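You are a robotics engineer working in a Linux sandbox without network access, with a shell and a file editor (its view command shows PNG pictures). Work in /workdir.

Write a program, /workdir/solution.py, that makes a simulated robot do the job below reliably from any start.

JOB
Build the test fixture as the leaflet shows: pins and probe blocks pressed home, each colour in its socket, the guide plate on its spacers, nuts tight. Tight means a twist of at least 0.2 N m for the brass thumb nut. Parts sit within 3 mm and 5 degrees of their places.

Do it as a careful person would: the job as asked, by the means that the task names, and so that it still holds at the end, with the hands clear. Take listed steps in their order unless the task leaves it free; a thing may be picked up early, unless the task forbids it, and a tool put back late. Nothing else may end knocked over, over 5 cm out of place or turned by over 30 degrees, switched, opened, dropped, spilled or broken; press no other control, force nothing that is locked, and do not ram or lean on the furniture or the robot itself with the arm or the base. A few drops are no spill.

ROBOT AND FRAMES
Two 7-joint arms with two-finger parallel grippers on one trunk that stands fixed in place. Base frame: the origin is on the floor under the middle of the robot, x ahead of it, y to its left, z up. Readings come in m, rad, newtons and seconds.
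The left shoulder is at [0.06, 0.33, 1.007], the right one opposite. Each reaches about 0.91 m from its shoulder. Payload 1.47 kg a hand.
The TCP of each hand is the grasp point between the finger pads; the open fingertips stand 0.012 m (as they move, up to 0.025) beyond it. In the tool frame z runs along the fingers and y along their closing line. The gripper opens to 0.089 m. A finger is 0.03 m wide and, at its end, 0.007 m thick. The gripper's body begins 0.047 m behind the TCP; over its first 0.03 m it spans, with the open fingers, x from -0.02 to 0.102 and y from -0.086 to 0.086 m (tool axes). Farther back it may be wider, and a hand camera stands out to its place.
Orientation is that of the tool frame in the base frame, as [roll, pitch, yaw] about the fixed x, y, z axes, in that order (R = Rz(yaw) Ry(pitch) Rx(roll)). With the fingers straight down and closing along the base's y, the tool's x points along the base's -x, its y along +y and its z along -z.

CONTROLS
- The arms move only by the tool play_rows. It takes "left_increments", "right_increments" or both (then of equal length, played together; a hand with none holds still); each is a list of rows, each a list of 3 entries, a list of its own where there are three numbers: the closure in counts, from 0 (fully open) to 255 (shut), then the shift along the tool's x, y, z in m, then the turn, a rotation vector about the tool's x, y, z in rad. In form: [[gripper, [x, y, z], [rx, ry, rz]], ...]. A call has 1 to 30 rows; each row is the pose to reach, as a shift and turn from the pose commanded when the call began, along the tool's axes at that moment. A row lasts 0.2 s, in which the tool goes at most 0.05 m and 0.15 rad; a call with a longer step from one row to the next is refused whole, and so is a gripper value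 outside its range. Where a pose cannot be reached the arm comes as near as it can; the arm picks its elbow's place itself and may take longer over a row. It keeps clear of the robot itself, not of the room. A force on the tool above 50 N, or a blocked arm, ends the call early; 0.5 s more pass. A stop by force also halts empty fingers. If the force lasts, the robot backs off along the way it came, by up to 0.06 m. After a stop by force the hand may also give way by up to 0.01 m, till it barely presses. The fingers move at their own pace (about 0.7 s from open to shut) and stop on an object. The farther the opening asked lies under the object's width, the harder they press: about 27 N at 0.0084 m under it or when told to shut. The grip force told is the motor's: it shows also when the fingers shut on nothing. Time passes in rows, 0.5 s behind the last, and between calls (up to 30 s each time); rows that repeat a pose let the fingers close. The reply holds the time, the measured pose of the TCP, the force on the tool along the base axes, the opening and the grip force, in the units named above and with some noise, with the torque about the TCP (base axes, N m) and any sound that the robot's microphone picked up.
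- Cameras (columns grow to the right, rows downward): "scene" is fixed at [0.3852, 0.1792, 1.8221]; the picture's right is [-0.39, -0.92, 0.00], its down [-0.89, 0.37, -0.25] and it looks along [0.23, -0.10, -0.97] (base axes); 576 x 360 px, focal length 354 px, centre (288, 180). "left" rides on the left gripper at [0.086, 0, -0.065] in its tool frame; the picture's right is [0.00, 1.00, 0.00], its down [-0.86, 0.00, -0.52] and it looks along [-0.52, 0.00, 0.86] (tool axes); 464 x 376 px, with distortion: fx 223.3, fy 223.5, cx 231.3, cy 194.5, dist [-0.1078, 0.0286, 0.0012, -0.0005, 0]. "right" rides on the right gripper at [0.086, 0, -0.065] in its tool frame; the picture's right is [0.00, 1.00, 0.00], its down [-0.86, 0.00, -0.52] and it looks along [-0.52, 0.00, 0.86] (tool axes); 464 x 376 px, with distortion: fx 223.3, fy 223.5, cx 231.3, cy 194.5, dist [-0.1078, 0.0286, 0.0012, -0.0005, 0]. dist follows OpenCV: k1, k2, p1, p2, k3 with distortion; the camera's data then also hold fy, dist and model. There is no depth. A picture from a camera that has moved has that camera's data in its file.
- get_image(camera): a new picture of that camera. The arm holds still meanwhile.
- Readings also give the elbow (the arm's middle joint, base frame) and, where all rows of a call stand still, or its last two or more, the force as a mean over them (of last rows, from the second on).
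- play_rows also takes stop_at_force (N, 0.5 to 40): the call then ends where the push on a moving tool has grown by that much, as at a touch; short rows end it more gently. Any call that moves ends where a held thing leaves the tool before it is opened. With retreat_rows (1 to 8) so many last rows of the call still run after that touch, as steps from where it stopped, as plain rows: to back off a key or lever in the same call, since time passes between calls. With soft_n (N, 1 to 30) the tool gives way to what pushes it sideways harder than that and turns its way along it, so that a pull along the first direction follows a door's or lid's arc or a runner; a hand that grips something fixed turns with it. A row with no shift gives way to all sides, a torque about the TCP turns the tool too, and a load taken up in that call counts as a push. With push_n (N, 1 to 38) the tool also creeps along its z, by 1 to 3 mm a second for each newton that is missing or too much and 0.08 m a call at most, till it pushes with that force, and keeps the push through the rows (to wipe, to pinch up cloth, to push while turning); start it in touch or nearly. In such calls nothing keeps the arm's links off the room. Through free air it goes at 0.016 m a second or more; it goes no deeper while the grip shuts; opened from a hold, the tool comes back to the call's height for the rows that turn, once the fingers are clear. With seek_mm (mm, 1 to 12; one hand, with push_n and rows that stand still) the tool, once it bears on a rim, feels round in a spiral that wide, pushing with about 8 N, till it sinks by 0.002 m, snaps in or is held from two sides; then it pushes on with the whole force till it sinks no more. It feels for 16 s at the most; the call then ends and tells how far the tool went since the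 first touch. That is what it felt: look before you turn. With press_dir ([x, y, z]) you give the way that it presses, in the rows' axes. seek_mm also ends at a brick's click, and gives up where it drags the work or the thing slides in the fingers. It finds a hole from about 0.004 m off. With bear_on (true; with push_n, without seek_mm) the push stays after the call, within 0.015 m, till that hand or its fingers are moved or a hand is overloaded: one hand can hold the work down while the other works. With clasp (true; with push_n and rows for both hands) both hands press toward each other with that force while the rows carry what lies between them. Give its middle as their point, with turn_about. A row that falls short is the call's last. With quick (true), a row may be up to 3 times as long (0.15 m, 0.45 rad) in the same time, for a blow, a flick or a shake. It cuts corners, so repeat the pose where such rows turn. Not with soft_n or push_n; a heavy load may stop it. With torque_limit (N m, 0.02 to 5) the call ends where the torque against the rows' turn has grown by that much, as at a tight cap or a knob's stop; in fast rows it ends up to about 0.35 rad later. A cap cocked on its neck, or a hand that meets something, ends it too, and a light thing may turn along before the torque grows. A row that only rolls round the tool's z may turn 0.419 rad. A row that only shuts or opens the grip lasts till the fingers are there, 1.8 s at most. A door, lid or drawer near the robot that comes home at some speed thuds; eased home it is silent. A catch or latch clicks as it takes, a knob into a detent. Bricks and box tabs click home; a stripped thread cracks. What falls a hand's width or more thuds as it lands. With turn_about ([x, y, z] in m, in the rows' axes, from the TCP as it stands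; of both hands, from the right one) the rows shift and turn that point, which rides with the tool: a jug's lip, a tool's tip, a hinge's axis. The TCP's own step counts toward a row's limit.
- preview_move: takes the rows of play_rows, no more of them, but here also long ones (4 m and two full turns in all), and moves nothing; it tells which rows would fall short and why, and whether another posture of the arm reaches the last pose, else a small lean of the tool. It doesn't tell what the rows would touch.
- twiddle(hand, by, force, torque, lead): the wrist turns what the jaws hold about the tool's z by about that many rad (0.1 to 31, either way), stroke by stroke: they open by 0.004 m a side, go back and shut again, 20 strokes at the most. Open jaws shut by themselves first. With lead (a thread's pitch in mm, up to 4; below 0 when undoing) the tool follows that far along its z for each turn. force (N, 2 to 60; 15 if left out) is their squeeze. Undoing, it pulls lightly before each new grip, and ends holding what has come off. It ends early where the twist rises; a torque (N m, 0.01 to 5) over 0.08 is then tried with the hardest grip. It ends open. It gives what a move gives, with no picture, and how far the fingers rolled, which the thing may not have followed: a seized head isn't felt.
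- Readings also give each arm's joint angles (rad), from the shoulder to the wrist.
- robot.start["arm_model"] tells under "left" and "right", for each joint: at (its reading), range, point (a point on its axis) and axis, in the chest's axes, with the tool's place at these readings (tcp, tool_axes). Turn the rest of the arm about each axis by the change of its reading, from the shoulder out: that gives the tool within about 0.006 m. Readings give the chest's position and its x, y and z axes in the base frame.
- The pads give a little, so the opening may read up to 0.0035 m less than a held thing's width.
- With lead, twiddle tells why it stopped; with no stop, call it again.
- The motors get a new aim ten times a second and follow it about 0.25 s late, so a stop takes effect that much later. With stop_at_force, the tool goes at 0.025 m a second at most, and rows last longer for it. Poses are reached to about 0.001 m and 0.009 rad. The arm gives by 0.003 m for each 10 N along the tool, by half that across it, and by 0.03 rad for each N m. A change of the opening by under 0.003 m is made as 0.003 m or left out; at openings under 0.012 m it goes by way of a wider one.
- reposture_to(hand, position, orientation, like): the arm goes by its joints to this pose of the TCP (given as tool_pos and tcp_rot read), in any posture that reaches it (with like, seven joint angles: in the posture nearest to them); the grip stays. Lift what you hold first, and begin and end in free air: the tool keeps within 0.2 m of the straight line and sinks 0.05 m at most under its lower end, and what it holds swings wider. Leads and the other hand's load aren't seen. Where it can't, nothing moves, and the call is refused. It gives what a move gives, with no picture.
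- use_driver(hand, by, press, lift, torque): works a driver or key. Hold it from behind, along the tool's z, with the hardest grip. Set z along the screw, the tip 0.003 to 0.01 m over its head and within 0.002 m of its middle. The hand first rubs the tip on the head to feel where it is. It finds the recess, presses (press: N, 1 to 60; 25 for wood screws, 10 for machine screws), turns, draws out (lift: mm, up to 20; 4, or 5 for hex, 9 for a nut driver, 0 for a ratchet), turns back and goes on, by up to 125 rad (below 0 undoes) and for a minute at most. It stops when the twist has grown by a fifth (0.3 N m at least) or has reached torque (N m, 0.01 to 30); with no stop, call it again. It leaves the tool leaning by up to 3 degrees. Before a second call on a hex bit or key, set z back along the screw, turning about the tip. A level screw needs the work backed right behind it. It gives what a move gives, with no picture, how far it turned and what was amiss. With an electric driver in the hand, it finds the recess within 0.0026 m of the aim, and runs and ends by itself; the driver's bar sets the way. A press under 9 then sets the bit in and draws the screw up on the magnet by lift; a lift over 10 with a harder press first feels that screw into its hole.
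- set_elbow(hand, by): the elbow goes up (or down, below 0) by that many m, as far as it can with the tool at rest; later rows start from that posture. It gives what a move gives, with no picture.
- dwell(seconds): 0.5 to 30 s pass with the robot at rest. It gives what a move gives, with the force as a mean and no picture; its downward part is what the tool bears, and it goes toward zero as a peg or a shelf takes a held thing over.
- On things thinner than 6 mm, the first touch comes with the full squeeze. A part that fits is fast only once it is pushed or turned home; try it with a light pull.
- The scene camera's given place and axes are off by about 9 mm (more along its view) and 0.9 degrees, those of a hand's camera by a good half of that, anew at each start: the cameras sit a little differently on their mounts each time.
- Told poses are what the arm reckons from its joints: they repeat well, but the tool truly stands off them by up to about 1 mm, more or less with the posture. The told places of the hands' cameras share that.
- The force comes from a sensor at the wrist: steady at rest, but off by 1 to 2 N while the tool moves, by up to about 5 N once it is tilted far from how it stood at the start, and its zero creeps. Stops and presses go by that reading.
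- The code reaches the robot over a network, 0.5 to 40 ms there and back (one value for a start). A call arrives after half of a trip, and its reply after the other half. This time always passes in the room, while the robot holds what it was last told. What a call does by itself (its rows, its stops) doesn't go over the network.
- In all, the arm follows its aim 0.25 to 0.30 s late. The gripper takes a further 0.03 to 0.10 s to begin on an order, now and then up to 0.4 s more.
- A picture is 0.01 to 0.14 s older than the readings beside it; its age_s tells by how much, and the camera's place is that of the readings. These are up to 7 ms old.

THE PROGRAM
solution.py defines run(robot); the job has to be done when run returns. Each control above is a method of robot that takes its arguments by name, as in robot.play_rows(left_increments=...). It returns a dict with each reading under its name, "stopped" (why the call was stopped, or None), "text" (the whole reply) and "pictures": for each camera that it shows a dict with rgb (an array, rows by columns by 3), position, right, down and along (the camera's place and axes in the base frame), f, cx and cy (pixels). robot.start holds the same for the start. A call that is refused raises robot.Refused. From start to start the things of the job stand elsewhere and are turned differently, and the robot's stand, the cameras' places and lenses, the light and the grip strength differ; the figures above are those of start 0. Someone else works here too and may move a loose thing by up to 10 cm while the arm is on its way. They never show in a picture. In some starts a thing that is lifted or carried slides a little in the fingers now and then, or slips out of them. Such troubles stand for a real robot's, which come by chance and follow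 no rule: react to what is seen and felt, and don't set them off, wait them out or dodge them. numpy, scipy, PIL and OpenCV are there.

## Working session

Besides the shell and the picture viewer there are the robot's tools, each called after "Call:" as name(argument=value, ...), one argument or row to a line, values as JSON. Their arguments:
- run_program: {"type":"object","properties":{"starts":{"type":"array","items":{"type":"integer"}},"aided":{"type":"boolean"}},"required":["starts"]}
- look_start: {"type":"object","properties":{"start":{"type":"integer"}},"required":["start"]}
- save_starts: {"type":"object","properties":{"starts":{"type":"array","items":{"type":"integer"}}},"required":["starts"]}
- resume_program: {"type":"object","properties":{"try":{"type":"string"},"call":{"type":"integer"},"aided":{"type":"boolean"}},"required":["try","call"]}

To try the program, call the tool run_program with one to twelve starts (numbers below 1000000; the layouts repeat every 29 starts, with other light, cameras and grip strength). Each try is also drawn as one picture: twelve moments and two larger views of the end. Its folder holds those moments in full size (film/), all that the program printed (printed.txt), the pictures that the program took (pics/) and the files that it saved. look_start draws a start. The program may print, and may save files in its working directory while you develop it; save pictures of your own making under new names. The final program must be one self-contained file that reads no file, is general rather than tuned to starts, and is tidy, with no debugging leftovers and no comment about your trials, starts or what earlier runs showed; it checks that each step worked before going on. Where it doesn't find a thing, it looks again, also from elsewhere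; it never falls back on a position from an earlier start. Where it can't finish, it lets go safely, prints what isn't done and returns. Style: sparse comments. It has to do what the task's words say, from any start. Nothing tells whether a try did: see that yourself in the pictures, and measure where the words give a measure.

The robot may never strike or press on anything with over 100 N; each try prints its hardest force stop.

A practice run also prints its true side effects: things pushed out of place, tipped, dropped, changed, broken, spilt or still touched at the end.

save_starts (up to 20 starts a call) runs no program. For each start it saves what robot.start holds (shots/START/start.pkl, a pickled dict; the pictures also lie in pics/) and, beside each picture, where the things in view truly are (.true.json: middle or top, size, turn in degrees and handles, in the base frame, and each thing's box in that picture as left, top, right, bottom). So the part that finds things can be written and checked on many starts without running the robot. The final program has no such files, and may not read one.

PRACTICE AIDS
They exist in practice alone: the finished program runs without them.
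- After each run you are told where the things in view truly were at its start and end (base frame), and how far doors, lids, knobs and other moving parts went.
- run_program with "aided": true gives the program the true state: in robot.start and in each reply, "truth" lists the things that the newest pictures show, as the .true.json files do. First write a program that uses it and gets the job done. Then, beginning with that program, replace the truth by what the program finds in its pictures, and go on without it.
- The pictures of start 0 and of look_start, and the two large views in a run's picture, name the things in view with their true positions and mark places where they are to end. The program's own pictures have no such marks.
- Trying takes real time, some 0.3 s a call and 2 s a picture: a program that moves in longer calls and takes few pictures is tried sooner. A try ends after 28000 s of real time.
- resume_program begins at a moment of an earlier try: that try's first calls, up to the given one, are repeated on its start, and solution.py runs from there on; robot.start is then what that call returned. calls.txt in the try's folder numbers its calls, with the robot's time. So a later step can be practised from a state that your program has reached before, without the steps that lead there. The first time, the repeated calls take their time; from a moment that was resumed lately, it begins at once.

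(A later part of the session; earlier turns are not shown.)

```bash
cd /workdir; cat src/j_work.py src/k_run.py
```

```text
HOVER = 45 * MM
LEAD = 1.25 * MM
NUT_OPENING, NUT_HOME, NUT_TORQUE = 34 * MM, 46, 0.32


def approach(scene, plan):
    """Brings the open hand down around the part, and tells whether it got there."""
    arm, part, hold = plan.arm, plan.part, plan.skew @ plan.hold
    back = way_back(part.pose @ hold)
    scene.use(arm)
    if not arm.travel(shifted(part.pose @ hold, HOVER * back), scene.terrain(), plan.opening):
        return False
    seen = scene.confirm(part, arm.look())
    if seen is None or apart(seen.place, part.place) > 4 * MM:
        return False
    part.pose = shifted(part.pose, (seen.place - part.place) * [1, 1, 0])
    tool = part.pose @ hold
    arm.move(shifted(tool, 32 * MM * back))
    if arm.move(tool, stop_at_force=5):
        arm.move(shifted(arm.pose, 0.7 * MM * back))
    log('   approach off', ((arm.pose - tool)[:3, 3] * 1e3).round(1))
    return (arm.pose - tool)[:3, 3] @ back < 2.5 * MM


def withdraw(arm, way=HOVER):
    arm.move(shifted(arm.aim, way * way_back(arm.aim)))
    if arm.off_aim() > 3:
        arm.settle()


def holding(plan):
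    return abs(plan.arm.opening - plan.width) < min(3.5 * MM, plan.width / 2)


def take(scene, plan):
    """Grips the part and lifts it, or rakes it into the open; tells whether the hand now holds it."""
    arm, part = plan.arm, plan.part
    if approach(scene, plan):
        if plan.rake is not None:
            start = arm.pose
            arm.move(shifted(arm.aim, plan.rake), stop_at_force=6)
            part.pose = shifted(part.pose, 0.8 * (arm.pose - start)[:3, 3])
        else:
            arm.set_grip(plan.width - 9 * MM)
            if holding(plan):
                part.pose = part.pose @ plan.skew
                slip = (inverse(part.pose @ plan.hold) @ arm.pose)[:3, 3] * [1, 0, 1]
                plan.hold = plan.hold @ motion(slip)
                arm.load = carry(inverse(plan.hold), part.form.hull)
                scene.loose.remove(part)
                withdraw(arm, 25 * MM)
                return True
            part.sure = False
            arm.set_grip(plan.opening)
    withdraw(arm)
    return False


def hold_seen(plan, view):
    """The hold as the hand's camera shows it, given the height at which the part was gripped."""
    part, inside = plan.part, copy(view)
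    inside.carrier = part.pose @ plan.hold
    seen = fit(part.shape, part.pose, [inside], (8, 5, 3, 2, 1), spread_of(1.5, 0.15, 1.5 if part.form.square else 3, 2))
    share = agreement(part.shape, seen, [inside])[0]
    keep('hand', view, Part(part.name, view.carrier @ inverse(plan.hold)), [])
    log('   in hand', ((view.carrier @ inverse(inside.carrier) @ (seen - part.pose))[:3, 3] * 1e3).round(1), (twist(seen @ inverse(part.pose)) / DEG).round(1), round(share, 2))
    return inverse(seen) @ inside.carrier if share > 0.8 * part.form.enough else plan.hold


def bear_down(arm, tool, steps, depth):
    """Takes steps of a push (N) and a sway along x and y (mm) around the tool pose, till a snap or this height over it."""
    idle, snaps, across = arm.force, arm.snaps, np.cross(tool[:3, 1], UP)
    for push, x, y in steps:
        force = arm.force - idle
        step = (tool - arm.pose)[:3, 3] + (x * across + y * tool[:3, 1] + 0.3 * force) * MM
        step[2] = np.clip(0.7 * (force[2] - push), -5, 3) * MM
        aim = nudged(arm.aim, np.r_[step, 0.7 * twist(tool @ inverse(arm.pose))])
        if arm.play([aim] * 2) or arm.snaps > snaps or arm.pose[2, 3] < tool[2, 3] + depth:
            break
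        log('      lean', (twist(arm.pose @ inverse(tool)) / DEG).round(1))


def press(arm, tool):
    """Pushes towards the tool pose till something snaps in, swaying because it only does so when straight."""
    sway = 0, 0, 1.5, 3, 0, -1.5, -3, 0
    bear_down(arm, tool, [*product([19], (0, 0, 0) + sway, [0]), *product([30], sway, [0])], -8 * MM)


def lower(plan):
    """Lets the held part down into its berth, and tells whether it got there."""
    arm, berth, tool, snaps = plan.arm, plan.berth, plan.target @ plan.hold, plan.arm.snaps

    def above():
        return (arm.pose - tool)[2, 3] / MM

    def beneath():
        return shifted(tool, (arm.pose - tool)[:3, 3] * [1, 1, 0])
    arm.move(shifted(tool, (berth.sink + 5 * MM) * UP))
    arm.settle()
    arm.move(shifted(tool, -6 * MM * UP), stop_at_force=4)
    log('   lowered', round(above(), 1), ((arm.pose - tool)[:2, 3] * 1e3).round(1))
    if not berth.home:
        return above() < 6 and holding(plan)
    if plan.form is PIN:
        if above() > 7:
            spiral = heading(np.arange(14) * 1.2) * np.linspace(0, 2.6, 14)[:, None]
            bear_down(arm, tool, [(berth.force, x, y) for x, y, _ in spiral], 6.3 * MM)
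            log('   felt', round(above(), 1), ((arm.pose - tool)[:2, 3] * 1e3).round(1))
        if above() < 8.5 and holding(plan):
            press(arm, beneath())
        arm.play([shifted(arm.pose, MM * UP)] * 2)
    elif (plan.form is BLOCK or above() > max(3, berth.sink / MM - 8)) and arm.snaps == snaps and holding(plan):
        arm.play([arm.aim] * 3, push_n=berth.force, press_dir=(-arm.pose[2, :3]).tolist(), seek_mm=3)
    for _ in range(4):
        if 3 < above() < berth.sink / MM - 9 and holding(plan):
            arm.move(shifted(beneath(), -4 * MM * UP), stop_at_force=6)
    log('   pressed', round(above(), 1), ((arm.pose - tool)[:2, 3] * 1e3).round(1), arm.snaps - snaps)
    plan.part.fast = arm.snaps > snaps
    return plan.part.fast or above() < (1.2 if plan.form in SHOULDERS else 3) and holding(plan)


def let_go(scene, plan, pose):
    arm, part = plan.arm, plan.part
    arm.set_grip(plan.width + 8 * MM)
    arm.load = arm.load[:0]
    part.pose = pose = shifted(pose, -max(plan.terrain.gap(pose, part.form.skin, 0), 0) * UP)
    scene.loose.append(part)
    withdraw(arm)
    seen = scene.confirm(part, arm.look())
    part.fresh = part.fast or seen is not None
    if seen and not part.fast:
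        part.pose = shifted(pose, (seen.place - part.place) * [1, 1, 0])


def deliver(scene, plan):
    """Carries the held part to its berth, or to another if need be; tells whether it got there."""
    arm, part, failures = plan.arm, plan.part, []
    for _ in range(7):
        above = shifted(plan.target @ plan.hold, (plan.berth.sink + 12 * MM) * UP)
        arrived = holding(plan) and arm.travel(above, plan.terrain)
        if not holding(plan):
            break
        view, planned, change = arm.look(), plan.target @ plan.hold, np.eye(4)
        plan.hold = hold_seen(plan, view)
        arm.load = carry(inverse(plan.hold), part.form.hull)
        if plan.target[2, 3] > scene.fixture[2, 3]:
            change = scene.follow_fixture(view, [(part.shape, arm.pose @ inverse(plan.hold))])
        plan.target = change @ plan.target
        tool = plan.target @ plan.hold
        if arrived and distance(arm.aim, view.carrier) < 0.5 > distance(planned, tool) and apart(planned.T[3], tool.T[3]) < 6 * MM:
            if lower(plan):
                let_go(scene, plan, plan.target)
                return True
            if not holding(plan):
                break
            failures.append(plan.target)
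            withdraw(arm, plan.berth.sink + 12 * MM)
        revised = Plan(scene, part, plan.seat)
        revised.consider({arm: np.zeros(1)}, plan.hold[None], plan.width, [plan.opening], failures)
        plan = revised if revised.arm else plan
        log('   revised', round(revised.cost, 1), plan.target[:3, 3])
    put_back(scene, plan)
    return False


def put_back(scene, plan):
    """Returns the held part to where it lay, or looks for it where it has fallen."""
    arm = plan.arm
    if holding(plan):
        plan.berth, plan.target = Berth(plan.part.pose[None]), plan.part.pose
        arm.travel(shifted(plan.part.pose @ plan.hold, 20 * MM * UP), scene.terrain())
    if holding(plan):
        lower(plan)
        let_go(scene, plan, arm.pose @ inverse(plan.hold))
    else:
        arm.load, arm.aim, place = arm.load[:0], arm.pose, (arm.pose @ inverse(plan.hold))[:3, 3]
        withdraw(arm)
        scene.search_around(place, plan.part.name)


def press_home(scene, part, seat):
    """Presses on the shoulder of a part that stands loose in its seat, and tells whether it is now home."""
    gap, height = np.array(SHOULDERS[part.form]) * MM
    pitches = np.arange(-15, 16, 5)
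    holds = hold_at(gap, pitches, 0 * pitches, -7 * np.abs(np.tan(pitches * DEG)))
    tools = (shifted(scene.at(*seat, 0), height * UP) @ part.form.turns[:, None] @ holds).reshape(-1, 4, 4)
    terrain, opening = scene.terrain([part]), gap + (14 if part.form is PIN else 0) * MM
    costs = crowding(terrain, tools, opening) + 25 * angle(tools[:, :3, 2], -UP) ** 2
    costs = {arm: costs + arm.strain(tools) + arm.parked + 0.03 * distance(arm.aim, tools) for arm in scene.arms}
    arm = min(costs, key=lambda arm: costs[arm].min())
    tool, snaps = tools[costs[arm].argmin()], arm.snaps
    scene.use(arm)
    if not arm.travel(shifted(tool, 35 * MM * UP), scene.terrain(), opening):
        return False
    tool = scene.follow_fixture(arm.look()) @ tool
    if apart(tool.T[3], arm.pose.T[3]) > 6 * MM:
        return False
    arm.move(shifted(tool, 25 * MM * UP))
    if not arm.move(shifted(tool, 8 * MM * UP), stop_at_force=4) and arm.settle():
        arm.set_grip(0 if part.form is PIN else gap)
        press(arm, tool)
        log('   shoulder', round((arm.pose - tool)[2, 3] * 1e3, 1), arm.snaps - snaps)
        part.fast = arm.snaps > snaps or abs(arm.pose[2, 3] - tool[2, 3]) < 2 * MM and arm.force[2] > 20
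        arm.play([shifted(arm.pose, MM * UP)] * 2, [arm.grip, opening])
    withdraw(arm, 40 * MM)
    return part.fast


def stance(scene, nut):
    """The arm and hold that run the nut down soonest, the turns between which they work, and the turn of a row."""
    turns, terrain, width, options = np.arange(0, 720, 5), scene.terrain([nut]), 2 * NUT.half[1], []
    for pitch in (0, 6, -6, 12, -12, 18, -18, 24, -24):
        hold = hold_at(width, pitch, 0, 5 - 15 * abs(np.sin(pitch * DEG)))
        tools = motion(np.r_[nut.place[:2], scene.fixture[2, 3] + NUT_HOME * MM]) @ about(UP, -turns) @ hold
        free = np.tile(crowding(terrain, tools[:72], NUT_OPENING) < HOPELESS, 2)
        for arm in scene.arms:
            ends = np.flatnonzero(np.r_[True, ~free | (arm.strain(tools) > 0.8), True])
            longest = np.diff(ends).argmax()
            first, last = ends[longest] * 5 * DEG, min(ends[longest + 1] - 2, ends[longest] + 62) * 5 * DEG
            step = 0.14 if pitch else 0.4
            if last > first + 0.3:
                options.append((4 / (last - first) + 0.4 / step + 0.2 * arm.parked + 0.03 * abs(pitch), arm, hold, first, last, step))
    if not options:
        raise Unfinished('a nut is out of reach')
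    return min(options, key=lambda option: option[0])[1:]


def tighten(scene, nut, stud):
    """Turns the nut in strokes till it resists, then to its torque; tells whether it is tight."""
    arm, hold, first, last, step = stance(scene, nut)
    log('>> stance', arm.name, np.round([angle(hold[:3, 2], -UP) / DEG, first, last], 2))
    centre, turn, total = nut.place.copy(), first, 0.0

    def tool(turn, start=None):
        return motion(centre - (0 if start is None else LEAD * (turn - start) / (2 * np.pi)) * UP, -turn * UP) @ hold

    def between(start, end):
        return np.linspace(start, end, int(abs(end - start) / step) + 2)[1:]
    scene.use(arm)
    arm.travel(shifted(tool(first), HOVER * UP), scene.terrain(), NUT_OPENING)
    scene.follow_fixture(arm.look())
    centre[:2] = scene.at(*stud, 0)[:2, 3]
    arm.travel(shifted(tool(first), 25 * MM * UP), scene.terrain())
    tight = False
    if not arm.move(tool(first), stop_at_force=6) or arm.pose[2, 3] < tool(first)[2, 3] + 3 * MM:
        while total < 22 * np.pi and not tight:
            rows = [arm.aim, *paced(straight(arm.aim, tool(turn))), *map(tool, between(turn, first)), tool(first), tool(first)]
            arm.play(rows, [NUT_OPENING] * (len(rows) - 1) + [0])
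            if abs(arm.opening - 2 * NUT.half[1]) > 4 * MM:
                break
            resisted = arm.play([tool(each, first) for each in between(first, last)], torque_limit=0.13)
            middle = (first + last) / 2
            turn = middle - twist(arm.pose @ inverse(tool(middle)))[2]
            total += max(turn - first, 0.5)
            centre[2] = max(centre[2] - LEAD * (turn - first) / (2 * np.pi), scene.fixture[2, 3] + NUT_HOME * MM)
            if resisted or total > 15 * np.pi:
                tight = 'rose to the torque' in (arm.twiddle(by=0.6, lead=LEAD / MM, torque=NUT_TORQUE) or '')
        arm.set_grip(NUT_OPENING)
    withdraw(arm)
    nut.pose = motion(centre)
    log('   turns', round(total / 6.283, 2), tight)
    return tight


def seated(scene, part, seat):
    off = inverse(scene.at(*seat, SEATS[part.form][0])) @ part.pose
    upright = abs(off[2, 2]) if part.form.reversible else off[2, 2]
    height, lean = {PLATE: (3, 2), SPACER: (4, 12)}.get(part.form, (10, 12))
    return np.linalg.norm(off[:2, 3]) < 3.5 * MM and abs(off[2, 3]) < height * MM and upright > np.cos(lean * DEG)


def carry_out(scene, plan):
    for part in scene.loose:
        part.fresh = False
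    log('>> plan', plan.part.name, ((plan.part.place - scene.fixture[:3, 3]) * 1e3).round(), describe(plan))
    return plan.arm is not None and take(scene, plan) and deliver(scene, plan)


def set_aside(scene, lead):
    """Carries a part to an open spot on the tray."""
    for failures in range(3):
        scene.examine(lead)
        lead = min(scene.loose, key=lambda part: apart(part.place, lead.place) + (not part.fresh), default=lead)
        if not lead.fresh or carry_out(scene, Plan(scene, lead, None, failures).choose()):
            return


def clear_ahead(scene, steps):
    """Sets aside the parts that would be hard to get at once the fixture has grown."""
    def near(part):
        x, y, _ = carry(inverse(scene.fixture), part.place)[0] / MM
        return x > -100 and abs(y) < 175 and part.form is not PLATE
    for lead in filter(near, list(scene.loose)):
        if lead in scene.loose and lead.name == 'unknown':
            scene.examine(lead)
    for part in filter(near, list(scene.loose)):
        turn = max((k for k, (name, _) in enumerate(steps) if name == part.name), default=0)
        if part in scene.loose and turn > 1:
            future = copy(scene)
            future.fitted = [Part(name, scene.at(*seat, SEATS[FORMS[name]][0])) for name, seat in steps[:turn]]
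            takings = Plan(future, part, steps[turn][1]).pickings()[0]
            ease = min(np.min(taking, initial=HOPELESS) for taking in takings.values())
            log('   ahead', part.name, ((part.place - scene.fixture[:3, 3]) * 1e3).round(), round(ease, 1))
            if ease > 4:
                set_aside(scene, part)


def fit_part(scene, name, seat):
    """Brings a part of this name into the seat, move by move, and makes it fast."""
    failures = cleared = 0
    for _ in range(18):
        for lead in list(filter(scene.aboard, scene.loose)):
            if lead in scene.loose and not lead.sure:
                scene.examine(lead)
        part = scene.find(name, scene.at(*seat, 0)[:3, 3])
        if seated(scene, part, seat):
            fasten = {PIN: press_home, BLOCK: press_home, NUT: tighten}.get(part.form)
            if part.fast or fasten is None or fasten(scene, part, seat):
                scene.loose.remove(part)
                scene.fitted.append(part)
                return
            part.fresh, failures = False, failures + 1
            if part.form is NUT and failures > 4:
                break
            if part.form is NUT or failures % 3:
                continue
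        plan = Plan(scene, part, seat, failures).choose()
        hindrances = [other for other in scene.loose if other is not part and other.form is not PLATE
                      and (scene.aboard(other) or plan.cost > 24 and apart(other.place, part.place) < 65 * MM)]
        if hindrances and cleared < 3:
            set_aside(scene, min(hindrances, key=lambda other: apart(other.place, part.place)))
            cleared += 1
        elif not carry_out(scene, plan):
            scene.mishaps += [part.place] * (plan.rake is None)
            failures += 1
    raise Unfinished(f'a {name} could not be fitted')


def steps_of(colours):
    blocks = [(colour + ' block', socket) for colour in COLOURS for socket, shown in zip(SOCKETS, colours) if shown == colour]
    return ([('pin', bush) for bush in BUSHES] + blocks + [('spacer', stud) for stud in STUDS]
            + [('plate', (0, 0))] + [('nut', stud) for stud in STUDS])


def assemble(scene, steps):
    """Works through the steps, taking each off the list when it is done."""
    clear_ahead(scene, steps)
    while steps:
        snapshot(scene, len(scene.fitted))
        fit_part(scene, *steps[0])
        steps.pop(0)
    snapshot(scene, len(scene.fitted))
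    for nut, stud in zip([part for part in scene.fitted if part.form is NUT], STUDS):
        if not any(tighten(scene, nut, stud) for _ in range(2)):
            raise Unfinished('a nut did not stay tight')
def stand_down(scene):
    """Puts down whatever a hand still holds and takes both hands clear."""
    for arm in sorted(scene.arms, key=lambda arm: arm.parked):
        with suppress(scene.robot.Refused):
            arm.aim = arm.pose
            if len(arm.load):
                arm.move(shifted(arm.aim, -0.2 * UP), stop_at_force=4)
                arm.set_grip(arm.opening + 8 * MM)
                arm.load = arm.load[:0]
                withdraw(arm)
            scene.park(arm)


def run(robot):
    scene, steps = Scene(robot), None
    try:
        scene.survey()
        steps = steps_of(scene.colours)
        assemble(scene, steps)
        print('The fixture is built.')
    except Exception as trouble:
        log(_tb.format_exc())
        left = 'all parts' if steps is None else ', '.join(name for name, _ in steps) or 'the last check of the nuts'
        print(f'Stopped: {trouble}. Not done: {left}.')
    stand_down(scene)
```

```bash
cd /workdir; cat dev_run.py; cat build.py; python3 build.py dev_tail.py dev_run.py; python3 -c "import solution"; rm -f log.txt kept.pkl
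```

```text
_run = run
def run(robot):
    spy = Spy(robot); _run(spy)
    print('t', round(spy.t), 'real', round(_time.time() - spy.t0), 'cpu', round(_time.process_time()))
import glob,sys,re
parts=[open(f).read().strip('\n') for f in sorted(glob.glob('/workdir/src/*.py'))]
text='\n\n\n'.join(parts)+'\n'
if len(sys.argv)==1: text=re.sub(r'(?m)^ *(log|keep|snapshot)\(.*\n','',text)
for extra in sys.argv[1:]: text+='\n\n'+open('/workdir/'+extra).read()
open('/workdir/solution.py','w').write(text)
compile(text,'solution.py','exec'); print(len(text.splitlines()),'lines')
1957 lines
```

Call:
run_program(
  starts=[87,100,88,90,95,102],
  aided=true,
)

```text
start 87: the program ran to its end; ended at 2189 s after 1158 calls; force stops 0; side effects: none; picture: runs/039_start87/film.png
truly, at the start (base frame, m): green guide plate middle [0.75, 0.286, 0.784], turned -90.0 degrees; white spacer middle [0.655, 0.219, 0.774], turned -85.0 degrees; white spacer middle [0.629, 0.18, 0.774], turned -101.0 degrees; white spacer middle [0.499, 0.257, 0.766], turned 84.0 degrees; white spacer middle [0.627, 0.421, 0.766], turned -10.0 degrees; blue probe block middle [0.504, -0.057, 0.761], turned 130.0 degrees; red probe block middle [0.819, 0.095, 0.767], turned 129.0 degrees; blue probe block middle [0.634, -0.229, 0.767], turned -102.0 degrees; yellow probe block middle [0.808, -0.292, 0.767], turned 15.0 degrees; blue probe block middle [0.546, -0.251, 0.767], turned -20.0 degrees; red probe block middle [0.75, -0.327, 0.767], turned -80.0 degrees; red probe block middle [0.57, -0.354, 0.762], turned -75.0 degrees; yellow probe block middle [0.541, 0.019, 0.767], turned -54.0 degrees; yellow probe block middle [0.696, -0.116, 0.767], turned -29.0 degrees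; tooling pin middle [0.686, -0.144, 0.765], turned 68.0 degrees; tooling pin middle [0.621, -0.189, 0.765], turned 13.0 degrees
truly, at the end (base frame, m): green guide plate middle [0.694, 0.03, 0.85], turned -90.0 degrees; white spacer middle [0.637, 0.121, 0.82], turned -83.0 degrees; white spacer middle [0.752, 0.122, 0.82], turned -9.0 degrees; blue probe block middle [0.695, 0.03, 0.824], turned -90.0 degrees; blue probe block middle [0.735, 0.072, 0.824], turned -90.0 degrees; yellow probe block middle [0.655, -0.013, 0.825], turned 0.0 degrees; red probe block middle [0.695, -0.012, 0.825], turned -90.0 degrees; red probe block middle [0.655, 0.072, 0.825], turned -92.0 degrees; yellow probe block middle [0.694, 0.072, 0.825], turned -90.0 degrees; yellow probe block middle [0.655, 0.03, 0.825], turned -90.0 degrees; tooling pin middle [0.715, 0.1, 0.828], turned 129.0 degrees; brass thumb nut middle [0.638, 0.122, 0.85], turned 126.0 degrees; brass thumb nut middle [0.638, -0.062, 0.85], turned -108.0 degrees; brass thumb nut middle [0.752, -0.062, 0.85], turned -47.0 degrees; brass thumb nut middle [0.752, 0.122, 0.85], turned 174.0 degrees
The fixture is built.
t 2189 real 3381 cpu 283

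start 100: the program ran to its end; ended at 1769 s after 1051 calls; force stops 0; side effects: none; picture: runs/039_start100/film.png
truly, at the start (base frame, m): green guide plate middle [0.6, 0.186, 0.784], turned -90.0 degrees; white spacer middle [0.467, 0.173, 0.774], turned 13.0 degrees; white spacer middle [0.664, -0.013, 0.774], turned 148.0 degrees; white spacer middle [0.385, 0.021, 0.774], turned -63.0 degrees; white spacer middle [0.396, -0.201, 0.774], turned -108.0 degrees; blue probe block middle [0.544, -0.238, 0.767], turned -88.0 degrees; red probe block middle [0.407, -0.281, 0.767], turned -67.0 degrees; blue probe block middle [0.655, -0.353, 0.767], turned -61.0 degrees; yellow probe block middle [0.404, -0.421, 0.767], turned -44.0 degrees; blue probe block middle [0.481, -0.433, 0.767], turned 174.0 degrees; red probe block middle [0.662, -0.234, 0.767], turned -121.0 degrees; red probe block middle [0.444, -0.308, 0.767], turned -166.0 degrees; yellow probe block middle [0.525, -0.452, 0.759], turned 14.0 degrees; yellow probe block middle [0.707, -0.392, 0.759], turned 27.0 degrees; tooling pin middle [0.647, -0.448, 0.757], turned 15.0 degrees; tooling pin middle [0.344, -0.223, 0.757], turned 103.0 degrees
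truly, at the end (base frame, m): green guide plate middle [0.544, -0.069, 0.85], turned -90.0 degrees; white spacer middle [0.603, 0.023, 0.82], turned 13.0 degrees; white spacer middle [0.603, -0.162, 0.82], turned 148.0 degrees; white spacer middle [0.488, -0.161, 0.82], turned -106.0 degrees; blue probe block middle [0.585, -0.028, 0.824], turned 0.0 degrees; blue probe block middle [0.585, -0.112, 0.824], turned -90.0 degrees; yellow probe block middle [0.505, -0.07, 0.824], turned -89.0 degrees; blue probe block middle [0.545, -0.07, 0.824], turned -89.0 degrees; red probe block middle [0.585, -0.07, 0.824], turned -91.0 degrees; red probe block middle [0.505, -0.028, 0.825], turned 180.0 degrees; yellow probe block middle [0.545, -0.028, 0.825], turned -90.0 degrees; yellow probe block middle [0.505, -0.112, 0.825], turned -89.0 degrees; tooling pin middle [0.525, -0.14, 0.828], turned -8.0 degrees; tooling pin middle [0.565, 0.0, 0.828], turned 82.0 degrees; brass thumb nut middle [0.488, 0.022, 0.85], turned 125.0 degrees; brass thumb nut middle [0.488, -0.162, 0.85], turned 164.0 degrees
The fixture is built.
t 1769 real 2815 cpu 305

start 88: the program ran to its end; ended at 1731 s after 975 calls; force stops 0; side effects: none; picture: runs/039_start88/film.png
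truly, at the start (base frame, m): green guide plate middle [0.7, 0.136, 0.784], turned -90.0 degrees; white spacer middle [0.548, 0.264, 0.766], turned 0.0 degrees; white spacer middle [0.523, 0.11, 0.774], turned 144.0 degrees; white spacer middle [0.52, -0.225, 0.774], turned 43.0 degrees; white spacer middle [0.538, -0.036, 0.774], turned 18.0 degrees; blue probe block middle [0.447, -0.412, 0.76], turned 160.0 degrees; red probe block middle [0.673, -0.48, 0.767], turned 91.0 degrees; blue probe block middle [0.669, -0.266, 0.767], turned -38.0 degrees; yellow probe block middle [0.577, -0.387, 0.767], turned 28.0 degrees; blue probe block middle [0.671, -0.332, 0.767], turned -179.0 degrees; red probe block middle [0.446, -0.274, 0.759], turned 147.0 degrees; red probe block middle [0.576, -0.503, 0.759], turned 10.0 degrees; yellow probe block middle [0.576, -0.428, 0.767], turned 151.0 degrees; yellow probe block middle [0.469, -0.159, 0.767], turned 179.0 degrees; tooling pin middle [0.745, -0.469, 0.765], turned 165.0 degrees; tooling pin middle [0.756, -0.243, 0.765], turned 142.0 degrees
truly, at the end (base frame, m): green guide plate middle [0.645, -0.12, 0.85], turned -90.0 degrees; white spacer middle [0.702, -0.027, 0.82], turned 0.0 degrees; white spacer middle [0.587, -0.028, 0.82], turned 32.0 degrees; blue probe block middle [0.645, -0.12, 0.825], turned 89.0 degrees; blue probe block middle [0.685, -0.078, 0.824], turned 179.0 degrees; yellow probe block middle [0.605, -0.12, 0.824], turned -91.0 degrees; red probe block middle [0.685, -0.12, 0.824], turned 0.0 degrees; red probe block middle [0.605, -0.078, 0.824], turned -87.0 degrees; yellow probe block middle [0.605, -0.162, 0.824], turned 1.0 degrees; yellow probe block middle [0.644, -0.078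, 0.825], turned -90.0 degrees; brass thumb nut middle [0.588, -0.212, 0.85], turned -48.0 degrees; brass thumb nut middle [0.702, -0.028, 0.85], turned 123.0 degrees; brass thumb nut middle [0.588, -0.028, 0.85], turned -154.0 degrees; brass thumb nut middle [0.702, -0.212, 0.85], turned -40.0 degrees
The fixture is built.
t 1731 real 2763 cpu 233

start 90: the program ran to its end; ended at 1617 s after 927 calls; force stops 0; side effects: none; picture: runs/039_start90/film.png
truly, at the start (base frame, m): green guide plate middle [0.65, 0.186, 0.784], turned -90.0 degrees; white spacer middle [0.421, 0.296, 0.774], turned -85.0 degrees; white spacer middle [0.719, 0.044, 0.774], turned -126.0 degrees; white spacer middle [0.446, 0.257, 0.774], turned -14.0 degrees; white spacer middle [0.444, 0.099, 0.774], turned 179.0 degrees; blue probe block middle [0.479, -0.053, 0.767], turned -2.0 degrees; red probe block middle [0.49, -0.246, 0.767], turned 110.0 degrees; blue probe block middle [0.73, -0.208, 0.767], turned -102.0 degrees; yellow probe block middle [0.553, 0.077, 0.767], turned 77.0 degrees; blue probe block middle [0.397, -0.189, 0.762], turned 176.0 degrees; red probe block middle [0.501, -0.417, 0.767], turned 111.0 degrees; red probe block middle [0.694, -0.238, 0.767], turned -14.0 degrees; yellow probe block middle [0.724, -0.295, 0.767], turned 130.0 degrees; yellow probe block middle [0.756, -0.402, 0.759], turned -40.0 degrees; tooling pin middle [0.389, -0.223, 0.757], turned -6.0 degrees; tooling pin middle [0.555, -0.439, 0.765], turned 79.0 degrees
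truly, at the end (base frame, m): green guide plate middle [0.593, -0.071, 0.85], turned -91.0 degrees; blue probe block middle [0.633, -0.113, 0.824], turned -91.0 degrees; red probe block middle [0.634, -0.071, 0.825], turned -89.0 degrees; yellow probe block middle [0.554, -0.112, 0.825], turned 0.0 degrees; tooling pin middle [0.573, -0.14, 0.828], turned -86.0 degrees; brass thumb nut middle [0.538, 0.022, 0.85], turned -20.0 degrees; brass thumb nut middle [0.536, -0.162, 0.85], turned -70.0 degrees; brass thumb nut middle [0.652, 0.021, 0.85], turned -151.0 degrees; brass thumb nut middle [0.65, -0.163, 0.85], turned -29.0 degrees
The fixture is built.
t 1616 real 2719 cpu 290

start 95: the program ran to its end; ended at 1602 s after 908 calls; force stops 0; side effects: none; picture: runs/039_start95/film.png
truly, at the start (base frame, m): green guide plate middle [0.6, 0.136, 0.784], turned -90.0 degrees; white spacer middle [0.428, 0.146, 0.774], turned -54.0 degrees; white spacer middle [0.372, 0.265, 0.766], turned -35.0 degrees; white spacer middle [0.462, 0.268, 0.766], turned -173.0 degrees; white spacer middle [0.402, -0.07, 0.774], turned 77.0 degrees; blue probe block middle [0.665, -0.462, 0.767], turned -144.0 degrees; red probe block middle [0.597, -0.279, 0.767], turned -68.0 degrees; blue probe block middle [0.406, -0.45, 0.767], turned 68.0 degrees; yellow probe block middle [0.396, -0.392, 0.767], turned 38.0 degrees; blue probe block middle [0.453, -0.289, 0.767], turned 162.0 degrees; red probe block middle [0.482, -0.455, 0.767], turned -91.0 degrees; red probe block middle [0.354, -0.408, 0.761], turned -173.0 degrees; yellow probe block middle [0.495, -0.273, 0.767], turned -72.0 degrees; yellow probe block middle [0.419, -0.152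, 0.767], turned 176.0 degrees; tooling pin middle [0.478, -0.336, 0.765], turned 130.0 degrees; tooling pin middle [0.473, -0.494, 0.765], turned 17.0 degrees
truly, at the end (base frame, m): green guide plate middle [0.545, -0.12, 0.85], turned -90.0 degrees; white spacer middle [0.602, -0.028, 0.82], turned -35.0 degrees; white spacer middle [0.487, -0.211, 0.82], turned -160.0 degrees; white spacer middle [0.488, -0.027, 0.82], turned 76.0 degrees; red probe block middle [0.585, -0.12, 0.824], turned -91.0 degrees; brass thumb nut middle [0.487, -0.212, 0.85], turned 74.0 degrees; brass thumb nut middle [0.602, -0.028, 0.85], turned -118.0 degrees; brass thumb nut middle [0.488, -0.028, 0.85], turned -72.0 degrees; brass thumb nut middle [0.601, -0.212, 0.85], turned -134.0 degrees
The fixture is built.
t 1602 real 2587 cpu 280

start 102: the program ran to its end; ended at 2957 s after 1565 calls; force stops 2, the hardest at 63 N; side effects: none; picture: runs/039_start102/film.png
truly, at the start (base frame, m): green guide plate middle [0.75, 0.286, 0.784], turned -90.0 degrees; white spacer middle [0.52, 0.267, 0.774], turned 89.0 degrees; white spacer middle [0.55, 0.055, 0.774], turned 156.0 degrees; white spacer middle [0.544, 0.092, 0.774], turned -153.0 degrees; white spacer middle [0.553, -0.022, 0.774], turned 11.0 degrees; blue probe block middle [0.683, -0.127, 0.767], turned 22.0 degrees; red probe block middle [0.647, -0.199, 0.767], turned 41.0 degrees; blue probe block middle [0.704, -0.277, 0.767], turned 84.0 degrees; yellow probe block middle [0.803, 0.124, 0.767], turned 143.0 degrees; blue probe block middle [0.757, -0.358, 0.76], turned -72.0 degrees; red probe block middle [0.825, -0.064, 0.767], turned 48.0 degrees; red probe block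 middle [0.701, -0.336, 0.767], turned -40.0 degrees; yellow probe block middle [0.562, -0.145, 0.767], turned -167.0 degrees; yellow probe block middle [0.594, -0.325, 0.767], turned -19.0 degrees; tooling pin middle [0.567, -0.257, 0.765], turned 130.0 degrees; tooling pin middle [0.496, 0.009, 0.757], turned 92.0 degrees
truly, at the end (base frame, m): green guide plate middle [0.663, -0.017, 0.85], turned -99.0 degrees; white spacer middle [0.733, 0.066, 0.82], turned 95.0 degrees; white spacer middle [0.62, 0.083, 0.82], turned 162.0 degrees; blue probe block middle [0.662, -0.016, 0.824], turned -98.0 degrees; red probe block middle [0.702, -0.022, 0.825], turned -99.0 degrees; blue probe block middle [0.708, 0.019, 0.825], turned -99.0 degrees; yellow probe block middle [0.668, 0.025, 0.825], turned 81.0 degrees; red probe block middle [0.656, -0.058, 0.824], turned 82.0 degrees; yellow probe block middle [0.617, -0.052, 0.824], turned 173.0 degrees; tooling pin middle [0.693, 0.05, 0.828], turned 75.0 degrees; tooling pin middle [0.632, -0.082, 0.828], turned -90.0 degrees; brass thumb nut middle [0.592, -0.099, 0.85], turned 16.0 degrees; brass thumb nut middle [0.62, 0.083, 0.85], turned -149.0 degrees; brass thumb nut middle [0.733, 0.066, 0.85], turned -136.0 degrees; brass thumb nut middle [0.705, -0.116, 0.85], turned 36.0 degrees
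The fixture is built.
t 2957 real 4794 cpu 694
```

```bash
cd /workdir; tail -12 v/q1a.txt; grep -n "^== \|fixture anew\|FORCE\|force on the tool\|>> plan\|blocked" runs/039_start102/log.txt | grep -v "changed by" | cut -c1-200 | head -150
```

```text
   aside blue block [ 107. -108.] rR6.2skew15
   ?pin [-200, -152]->(20, 70): lG8.7
22 [ 0.59 -0.12] moves 27 cpu 69 mem 215
23 [ 0.64 -0.02] moves 29 cpu 66 mem 218
   aside red block [108. -95.] rR6.3skew15
   ?pin [143, -344]->(-20, -70): rG7.0skew15
24 [ 0.64 -0.12] moves 28 cpu 59 mem 218
25 [ 0.69 -0.12] moves 29 cpu 65 mem 218
   aside red block [ 135. -148.] rR5.7skew15
26 [ 0.64 -0.02] moves 30 cpu 72 mem 218
27 [ 0.69 -0.12] moves 27 cpu 165 mem 218
28 [ 0.64 -0.17] moves 29 cpu 166 mem 218
121:>> plan red block [132. -90. -37.] rR5.9[a-40 x-12 d-1]
161:>> plan yellow block [104.  96. -38.] lRAKE32.8[a104 x-16 d-7t]
181:>> plan yellow block [110. 110. -37.] lR12.8skew30[a100 x4 d-4]
194:  #132 t=229 l play 10 p=[0.6745, -0.0448, 0.8403] op=0.0184 F=[-0.9, -0.5, 1.4] q=[0.5, 0.9, 0.1, 1.2, -0.2, 0.9, 0.3] stopped in row 8 (left hand): the force on the tool passed its limit at 50 N
199:  #135 t=231 l play 5 p=[0.6756, -0.0477, 0.841] op=0.0189 F=[0.0, -1.4, 2.8] q=[0.6, 0.9, 0.0, 1.1, -0.2, 0.9, 0.4] stopped in row 4 (left hand): the force on the tool passed its limit at 63 N (t
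218:== 0 call 146 t=242 real=612
235:>> plan pin [-199.  -28.  -47.] lG8.6[a90 x-24 d3t]
293:   fixture anew [-32.7 -46.3   0.3] [ 0.09 -0.14 -8.41] 0.71 2490
336:>> plan pin [-100. -246.  -39.] rR9.8[a90 x8 d2]
369:>> plan pin [-48. 151. -39.] lG2.3[a86 x-25 d2]
411:== 1 call 259 t=449 real=967
435:>> plan pin [-166.   22.  -47.] rG9.8[a86 x-25 d2t]
472:== 2 call 297 t=507 real=1068
495:>> plan blue block [  41. -258.  -37.] rS7.9[a80 x-4 d-5]
532:>> plan blue block [  37. -244.  -37.] rS8.8[a80 x0 d-3]
560:>> plan blue block [  5. -92.  16.] rG1.6[a10 x-4 d4]
588:== 3 call 367 t=625 real=1249
599:>> plan blue block [  93. -339.  -43.] rR10.6[a-120 x12 d5]
624:>> plan blue block [-108. -209.  -37.] rS4.3[a80 x-4 d4]
651:>> plan blue block [  5. -93.  16.] rG0.4[a0 x-0 d5]
679:== 4 call 423 t=708 real=1344
884:   fixture anew [-0.2 -0.9 -0.5] [ 0.24 -0.62 -8.36] 0.72 2495
1181:>> plan blue block [  12. -125.  -31.] rR19.8END[a90 x-12 d2]
1223:>> plan blue block [-113. -250.  -37.] rS4.3[a80 x-4 d4]
1250:>> plan blue block [  5. -92.  16.] rG0.3[a0 x-0 d5]
1278:== 5 call 786 t=1343 real=2218
1288:>> plan red block [ -13. -181.  -37.] rS7.0[a80 x-4 d-2]
1317:>> plan red block [  6. -93.  16.] rG0.5[a5 x-0 d5]
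1346:== 6 call 829 t=1407 real=2291
1357:>> plan red block [-109.  -71.  -37.] lR18.8END[a90 x4 d4]
1391:>> plan red block [-88. 330. -37.] lS4.7[a80 x-4 d4]
1420:>> plan red block [-4. 93. 16.] lG0.6[a5 x-4 d5]
1453:== 7 call 902 t=1501 real=2398
1465:>> plan red block [  42. -320.  -38.] rS5.4[a80 x-4 d4]
1495:>> plan red block [  4. -92.  16.] rG0.4[a0 x-0 d5]
1523:== 8 call 947 t=1566 real=2475
1534:>> plan yellow block [-109.  211.  -38.] lS5.5[a80 x-4 d3]
1564:>> plan yellow block [-4. 92. 16.] lG0.3[a0 x4 d5]
1593:== 9 call 991 t=1629 real=2547
1603:>> plan yellow block [ -66. -311.  -37.] rS6.2[a80 x-4 d4]
1633:>> plan yellow block [  5. -93.  16.] rG0.3[a0 x-0 d5]
1662:== 10 call 1035 t=1696 real=2632
1672:>> plan yellow block [-105. -131.  -37.] rS5.9[a90 x-4 d5]
1698:>> plan yellow block [  4. -93.  16.] rG0.5[a0 x-0 d5]
1729:== 11 call 1077 t=1754 real=2724
1742:>> plan spacer [-110.   -7.  -30.] rG0.1[a0 x-0 d4]
1769:== 12 call 1099 t=1787 real=2766
1784:>> plan spacer [-113.   70.  -30.] rG0.1[a0 x-0 d4]
1812:== 13 call 1123 t=1824 real=2816
1825:>> plan spacer [-119.  107.  -30.] rG0.1[a0 x-0 d4]
1853:== 14 call 1146 t=1867 real=2872
1864:>> plan spacer [-142.  282.  -30.] rG0.6[a20 x-0 d6]
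1891:== 15 call 1168 t=1906 real=2920
1901:>> plan plate [ 87. 302. -34.] lG0.9[a0 x4 d-8]
1931:== 16 call 1195 t=1939 real=2956
1941:>> plan nut [-100.  166.  -38.] lG0.4[a30 x-9 d3]
1998:== 17 call 1247 t=2062 real=3146
2012:>> plan nut [-124.  429.  -45.] lG0.1[a0 x-4 d5]
2064:== 18 call 1298 t=2176 real=3321
2074:>> plan nut [-57. 283. -38.] lG0.0[a0 x-0 d5]
2125:== 19 call 1344 t=2284 real=3501
2139:>> plan nut [-143.  352.  -37.] lG0.1[a15 x-1 d3]
2208:== 20 call 1411 t=2506 real=3936
```

```bash
cd /workdir; sed -n 121,235p runs/039_start102/log.txt | grep -v "spot \|pic \|truth " | cut -c1-260
```

```text
>> plan red block [132. -90. -37.] rR5.9[a-40 x-12 d-1]
  #83 t=159 r play 16 p=[0.8228, -0.0715, 0.8374] op=0.0297 F=[0.0, 0.7, -1.7] q=[-0.0, 1.3, 0.5, 0.8, 0.5, 0.8, -1.5]  
  #84 t=160 r set_ by=0.3 p=[0.8229, -0.0716, 0.8378] op=0.0297 F=[0.0, 0.7, -1.9] q=[-0.0, 1.3, 0.5, 0.8, 0.5, 0.8, -1.5]  
  #85 t=161 r play 1 p=[0.8229, -0.0717, 0.8378] op=0.0297 F=[-0.1, 0.7, -1.8] q=[-0.0, 1.3, 0.5, 0.8, 0.5, 0.8, -1.5]  
   confirm red block [ 0.  -0.3 -0.3] [-0. -1.  0.] 0.44
  #87 t=162 r play 2 p=[0.8226, -0.072, 0.8241] op=0.0297 F=[0.1, 1.0, -1.6] q=[-0.0, 1.3, 0.5, 0.8, 0.5, 0.8, -1.5]  
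  #88 t=164 r play 2 stop_at_force=5 p=[0.8223, -0.0715, 0.7923] op=0.0297 F=[0.1, 1.0, -1.4] q=[-0.0, 1.4, 0.5, 0.7, 0.5, 0.8, -1.5]  
   approach off [-0.7 -0.1 -0.2]
  #89 t=165 r play 1 p=[0.8231, -0.0721, 0.7927] op=0.0179 F=[0.1, 0.8, -0.9] q=[-0.0, 1.4, 0.5, 0.7, 0.5, 0.8, -1.5]  
  #90 t=166 r play 2 p=[0.823, -0.0717, 0.8181] op=0.0179 F=[0.1, 0.9, -2.0] q=[-0.0, 1.3, 0.5, 0.7, 0.5, 0.8, -1.5]  
  #91 t=169 r play 15 p=[0.5552, -0.0986, 0.8048] op=0.0179 F=[0.5, 0.9, -1.2] q=[-0.4, 0.6, 0.7, 2.0, 0.9, 0.7, -2.2]  
  #92 t=170 r set_ by=0.3 p=[0.5549, -0.0978, 0.8046] op=0.0179 F=[0.3, 0.8, -1.2] q=[-0.3, 0.6, 0.6, 2.0, 0.9, 0.7, -2.2]  
  #93 t=171 r play 1 p=[0.5547, -0.0979, 0.8045] op=0.0179 F=[0.2, 0.8, -1.1] q=[-0.3, 0.6, 0.6, 2.0, 0.9, 0.7, -2.2]  
   in hand [ 0.4  1.  -0. ] [ 1.5 -0.5  1.6] 0.38
  #95 t=172 r play 2 p=[0.5539, -0.0977, 0.7977] op=0.0179 F=[0.5, 0.9, -1.5] q=[-0.3, 0.6, 0.6, 2.1, 0.9, 0.7, -2.2]  
  #96 t=173 r play 2 stop_at_force=4 p=[0.5541, -0.0978, 0.7934] op=0.0179 F=[0.2, 0.3, -0.4] q=[-0.3, 0.6, 0.6, 2.1, 0.9, 0.7, -2.2] stopped in row 2 (right hand): the force on the tool changed by as much as was asked; the commanded pose now lies on the row's
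   lowered 0.8 [-0.2  0.4]
  #97 t=174 r play 1 p=[0.554, -0.0978, 0.7934] op=0.026 F=[0.4, 0.9, -1.2] q=[-0.3, 0.6, 0.6, 2.1, 0.9, 0.7, -2.2]  
  #98 t=175 r play 3 p=[0.554, -0.0983, 0.8377] op=0.026 F=[0.2, 0.8, -1.3] q=[-0.3, 0.5, 0.6, 2.1, 0.9, 0.7, -2.1]  
  #99 t=176 r play 1 p=[0.554, -0.0982, 0.8376] op=0.026 F=[0.4, 0.8, -1.4] q=[-0.3, 0.5, 0.6, 2.1, 0.9, 0.7, -2.1]  
   confirm red block [-0.6 -0.4 -0.5] [ 0.7  0.2 -1.2] 0.46
   ahead yellow block [105.  96. -37.] 100.0
  #101 t=181 r play 20 p=[0.2287, -0.5023, 1.0547] op=0.026 F=[-0.1, -0.2, -0.3] q=[-1.1, -0.9, 0.2, 2.5, 0.1, 1.5, -0.2]  
  #102 t=182 r play 1 p=[0.2287, -0.5013, 1.0551] op=0.026 F=[-0.1, 0.0, -0.3] q=[-1.1, -0.9, 0.2, 2.5, 0.1, 1.5, -0.2]  
  #103 t=182 r play 1 p=[0.23, -0.5005, 1.0564] op=0.026 F=[-0.1, 0.2, 0.1] q=[-1.1, -0.9, 0.2, 2.4, 0.1, 1.5, -0.2]  
  #104 t=187 l play 20 p=[0.7665, 0.1264, 0.8378] op=0.0888 F=[0.0, -0.1, -0.2] q=[0.2, 1.1, 0.2, 0.7, 0.0, 1.2, 0.6]  
  #105 t=188 l play 1 p=[0.7669, 0.1263, 0.8387] op=0.0888 F=[0.0, 0.0, -0.2] q=[0.2, 1.1, 0.2, 0.7, 0.0, 1.2, 0.6]  
  #107 t=189 l play 6 p=[0.7444, 0.1109, 0.855] op=0.0888 F=[-0.1, -0.4, 0.2] q=[0.4, 0.8, -0.0, 1.3, -0.3, 0.8, 0.6]  
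  #108 t=190 l play 1 p=[0.7448, 0.1106, 0.8552] op=0.0888 F=[0.0, -0.3, 0.0] q=[0.4, 0.8, -0.0, 1.3, -0.3, 0.8, 0.6]  
   fixture [0.2 0.1 0.3] [0.   0.   0.01] 0.68 2798
   seen [('yellow block', [104.0, 96.0, -38.0], 0.54)]
>> plan yellow block [104.  96. -38.] lRAKE32.8[a104 x-16 d-7t]
  #110 t=198 l play 10 p=[0.8012, 0.1034, 0.8445] op=0.0 F=[-0.1, -0.2, -0.1] q=[0.2, 1.1, 0.2, 0.7, -0.2, 1.0, 0.1]  
  #111 t=198 l play 1 p=[0.8012, 0.103, 0.8448] op=0.0 F=[0.0, -0.1, 0.0] q=[0.2, 1.1, 0.2, 0.7, -0.2, 1.0, 0.1]  
   confirm yellow block [ 0.2  0.  -0.2] [ 1.2 -1.3  0.2] 0.47
  #113 t=199 l play 2 p=[0.8014, 0.1027, 0.8321] op=0.0 F=[0.0, -0.4, 0.2] q=[0.2, 1.1, 0.2, 0.7, -0.2, 1.0, 0.1]  
  #114 t=201 l play 2 stop_at_force=5 p=[0.8011, 0.1031, 0.8003] op=0.0 F=[-0.5, -0.1, 0.2] q=[0.2, 1.2, 0.2, 0.8, -0.2, 0.9, 0.1]  
   approach off [0.1 0.7 0.7]
  #115 t=203 l play 2 stop_at_force=6 p=[0.8088, 0.1283, 0.8036] op=0.0 F=[-0.6, 0.4, 1.6] q=[0.2, 1.2, 0.2, 0.8, -0.2, 0.9, 0.1] stopped in row 2 (left hand): the force on the tool changed by as much as was asked; the commanded pose now lies on the row's line
  #116 t=204 l play 3 p=[0.8085, 0.1276, 0.848] op=0.0 F=[0.2, -0.1, -0.2] q=[0.2, 1.1, 0.2, 0.7, -0.2, 1.0, 0.1]  
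  #117 t=207 l play 10 p=[0.7674, 0.1433, 0.8372] op=0.0888 F=[-0.2, -0.1, -0.1] q=[0.1, 1.0, 0.1, 1.0, 0.0, 1.0, 0.5]  
  #118 t=208 l play 1 p=[0.7673, 0.1432, 0.8366] op=0.0888 F=[0.0, -0.4, -0.2] q=[0.1, 1.0, 0.1, 1.0, 0.0, 1.0, 0.5]  
  #120 t=211 l play 13 p=[0.7781, 0.1858, 0.8302] op=0.0888 F=[-0.1, -0.1, 0.1] q=[-0.0, 1.0, 0.4, 0.9, -0.2, 1.1, -0.8]  
  #121 t=212 l play 1 p=[0.7779, 0.1856, 0.8297] op=0.0888 F=[-0.2, -0.2, 0.1] q=[-0.0, 1.0, 0.4, 0.9, -0.2, 1.1, -0.8]  
   fixture [0.3 0.1 0.2] [ 0.    0.   -0.01] 0.67 2564
   seen [('yellow block', [110.0, 110.0, -37.0], 0.49)]
>> plan yellow block [110. 110. -37.] lR12.8skew30[a100 x4 d-4]
  #123 t=219 l play 12 p=[0.7958, 0.1393, 0.8386] op=0.0423 F=[-0.3, -0.2, 0.2] q=[0.2, 1.2, 0.1, 0.6, -0.1, 1.2, 0.3]  
  #124 t=220 l play 1 p=[0.7958, 0.1389, 0.8385] op=0.0423 F=[0.0, 0.1, 0.3] q=[0.2, 1.2, 0.1, 0.6, -0.1, 1.2, 0.3]  
   confirm yellow block [ 0.1 -0.2 -0.4] [ 0.1 -0.3  1.3] 0.39
  #126 t=221 l play 2 p=[0.7963, 0.1394, 0.8255] op=0.0423 F=[-0.2, -0.5, 0.0] q=[0.2, 1.2, 0.1, 0.6, -0.1, 1.2, 0.3]  
  #127 t=223 l play 2 stop_at_force=5 p=[0.7964, 0.1392, 0.7942] op=0.0423 F=[0.2, -0.2, 0.2] q=[0.2, 1.2, 0.1, 0.6, -0.1, 1.1, 0.3]  
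   approach off [ 0.2 -0.5  0. ]
  #128 t=224 l play 1 p=[0.7963, 0.1396, 0.7927] op=0.0184 F=[0.1, -0.2, -0.1] q=[0.2, 1.2, 0.1, 0.6, -0.1, 1.1, 0.3]  
  #129 t=225 l play 2 p=[0.7963, 0.1385, 0.8192] op=0.0184 F=[-0.1, -0.1, -0.5] q=[0.2, 1.2, 0.1, 0.6, -0.1, 1.2, 0.3]  
  #130 t=226 l play 16 p=[0.7941, 0.1393, 0.8748] op=0.0184 F=[0.1, -0.3, 0.7] q=[0.3, 1.3, 0.1, 0.3, -0.1, 1.4, 0.3]  
  #131 t=227 l play 1 p=[0.794, 0.1394, 0.8739] op=0.0184 F=[-0.2, -0.4, 0.0] q=[0.3, 1.3, 0.1, 0.3, -0.1, 1.4, 0.3]  
  #132 t=229 l play 10 p=[0.6745, -0.0448, 0.8403] op=0.0184 F=[-0.9, -0.5, 1.4] q=[0.5, 0.9, 0.1, 1.2, -0.2, 0.9, 0.3] stopped in row 8 (left hand): the force on the tool passed its limit at 50 N (the readings are from after the stop); the commanded pose is n
  #133 t=230 l play 1 p=[0.6762, -0.0428, 0.8404] op=0.0184 F=[-0.2, 0.1, 0.6] q=[0.5, 0.9, 0.1, 1.2, -0.2, 0.9, 0.3]  
   in hand [-2.   0.5 -0.1] [0.2 0.3 0.8] 0.14
  #135 t=231 l play 5 p=[0.6756, -0.0477, 0.841] op=0.0189 F=[0.0, -1.4, 2.8] q=[0.6, 0.9, 0.0, 1.1, -0.2, 0.9, 0.4] stopped in row 4 (left hand): the force on the tool passed its limit at 63 N (the readings are from after the stop); the commanded pose is now 
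  #136 t=232 l play 5 stop_at_force=4 p=[0.6752, -0.0473, 0.841] op=0.0189 F=[0.5, 0.4, 0.6] q=[0.6, 0.9, 0.0, 1.1, -0.2, 0.9, 0.3] stopped in row 1 (left hand): the force on the tool changed by as much as was asked; the commanded pose now lies on the row's li
   lowered 48.4 [68.4 93.4]
  #137 t=233 l play 2 p=[0.6754, -0.0487, 0.8529] op=0.0189 F=[-0.4, -0.2, -0.1] q=[0.6, 0.9, 0.0, 1.1, -0.2, 1.0, 0.3]  
   revised 1.7 [0.5546 0.1952 0.7668]
  #138 t=236 l play 15 p=[0.5513, 0.1876, 0.8053] op=0.0189 F=[-0.1, 0.0, 0.1] q=[0.6, 0.4, -0.3, 2.1, -0.1, 0.7, 1.5]  
  #139 t=237 l play 1 p=[0.5512, 0.1876, 0.805] op=0.0189 F=[0.2, -0.2, 0.1] q=[0.6, 0.4, -0.3, 2.1, -0.1, 0.7, 1.5]  
   in hand [-1.  -1.4  0. ] [-0.1 -0.1  1.2] 0.25
  #141 t=238 l play 1 p=[0.5514, 0.189, 0.7974] op=0.0189 F=[-0.2, -0.4, 0.3] q=[0.6, 0.4, -0.3, 2.1, -0.1, 0.6, 1.5]  
  #142 t=239 l play 2 stop_at_force=4 p=[0.5515, 0.1888, 0.7938] op=0.0184 F=[-0.3, -0.2, 0.1] q=[0.6, 0.4, -0.3, 2.1, -0.1, 0.6, 1.5] stopped in row 2 (left hand): the force on the tool changed by as much as was asked; the commanded pose now lies on the row's
   lowered 1.2 [ 0.1 -0.1]
  #143 t=240 l play 1 p=[0.5516, 0.1887, 0.7937] op=0.0265 F=[-0.2, -0.6, 0.3] q=[0.6, 0.4, -0.2, 2.1, -0.1, 0.6, 1.5]  
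  #144 t=241 l play 3 p=[0.5518, 0.1893, 0.8389] op=0.0265 F=[-0.2, 0.0, -0.3] q=[0.6, 0.3, -0.3, 2.1, -0.1, 0.7, 1.5]  
  #145 t=242 l play 1 p=[0.5518, 0.1893, 0.8386] op=0.0265 F=[-0.1, -0.1, -0.1] q=[0.6, 0.3, -0.3, 2.1, -0.1, 0.7, 1.5]  
   confirm yellow block [-1.4  0.3 -0. ] [-0.2 -0.6 -0.4] 0.46
== 0 call 146 t=242 real=612
  #147 t=244 l play 7 p=[0.4743, -0.0361, 0.8238] op=0.0883 F=[-0.1, -0.4, 0.2] q=[0.8, 0.6, -0.0, 1.7, -0.1, 1.1, 1.5]  
  #148 t=245 l play 1 p=[0.4743, -0.0362, 0.8237] op=0.0883 F=[0.0, -0.2, 0.1] q=[0.8, 0.6, -0.0, 1.7, -0.1, 1.1, 1.5]  
  #149 t=245 l play 1 p=[0.4751, -0.0369, 0.8224] op=0.0883 F=[-0.3, -0.2, 0.3] q=[0.8, 0.6, -0.0, 1.7, -0.1, 1.1, 1.5]  
  #150 t=246 l play 1 p=[0.475, -0.0372, 0.8227] op=0.0883 F=[-0.4, -0.3, 0.2] q=[0.8, 0.6, -0.0, 1.7, -0.1, 1.1, 1.5]  
  #152 t=249 l play 10 p=[0.5093, -0.015, 0.8327] op=0.0883 F=[0.0, -0.2, -0.4] q=[0.7, 0.4, -0.1, 1.9, 0.3, 0.7, 2.1]  
  #153 t=250 l play 1 p=[0.5093, -0.0152, 0.8327] op=0.0883 F=[0.0, -0.2, -0.3] q=[0.7, 0.4, -0.1, 1.9, 0.3, 0.7, 2.1]  
   fixture [-0. -0. -0.] [0.   0.   0.02] -0.0 29
   seen [('pin', [-199.0, -28.0, -47.0], 0.36)]
>> plan pin [-199.  -28.  -47.] lG8.6[a90 x-24 d3t]
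```

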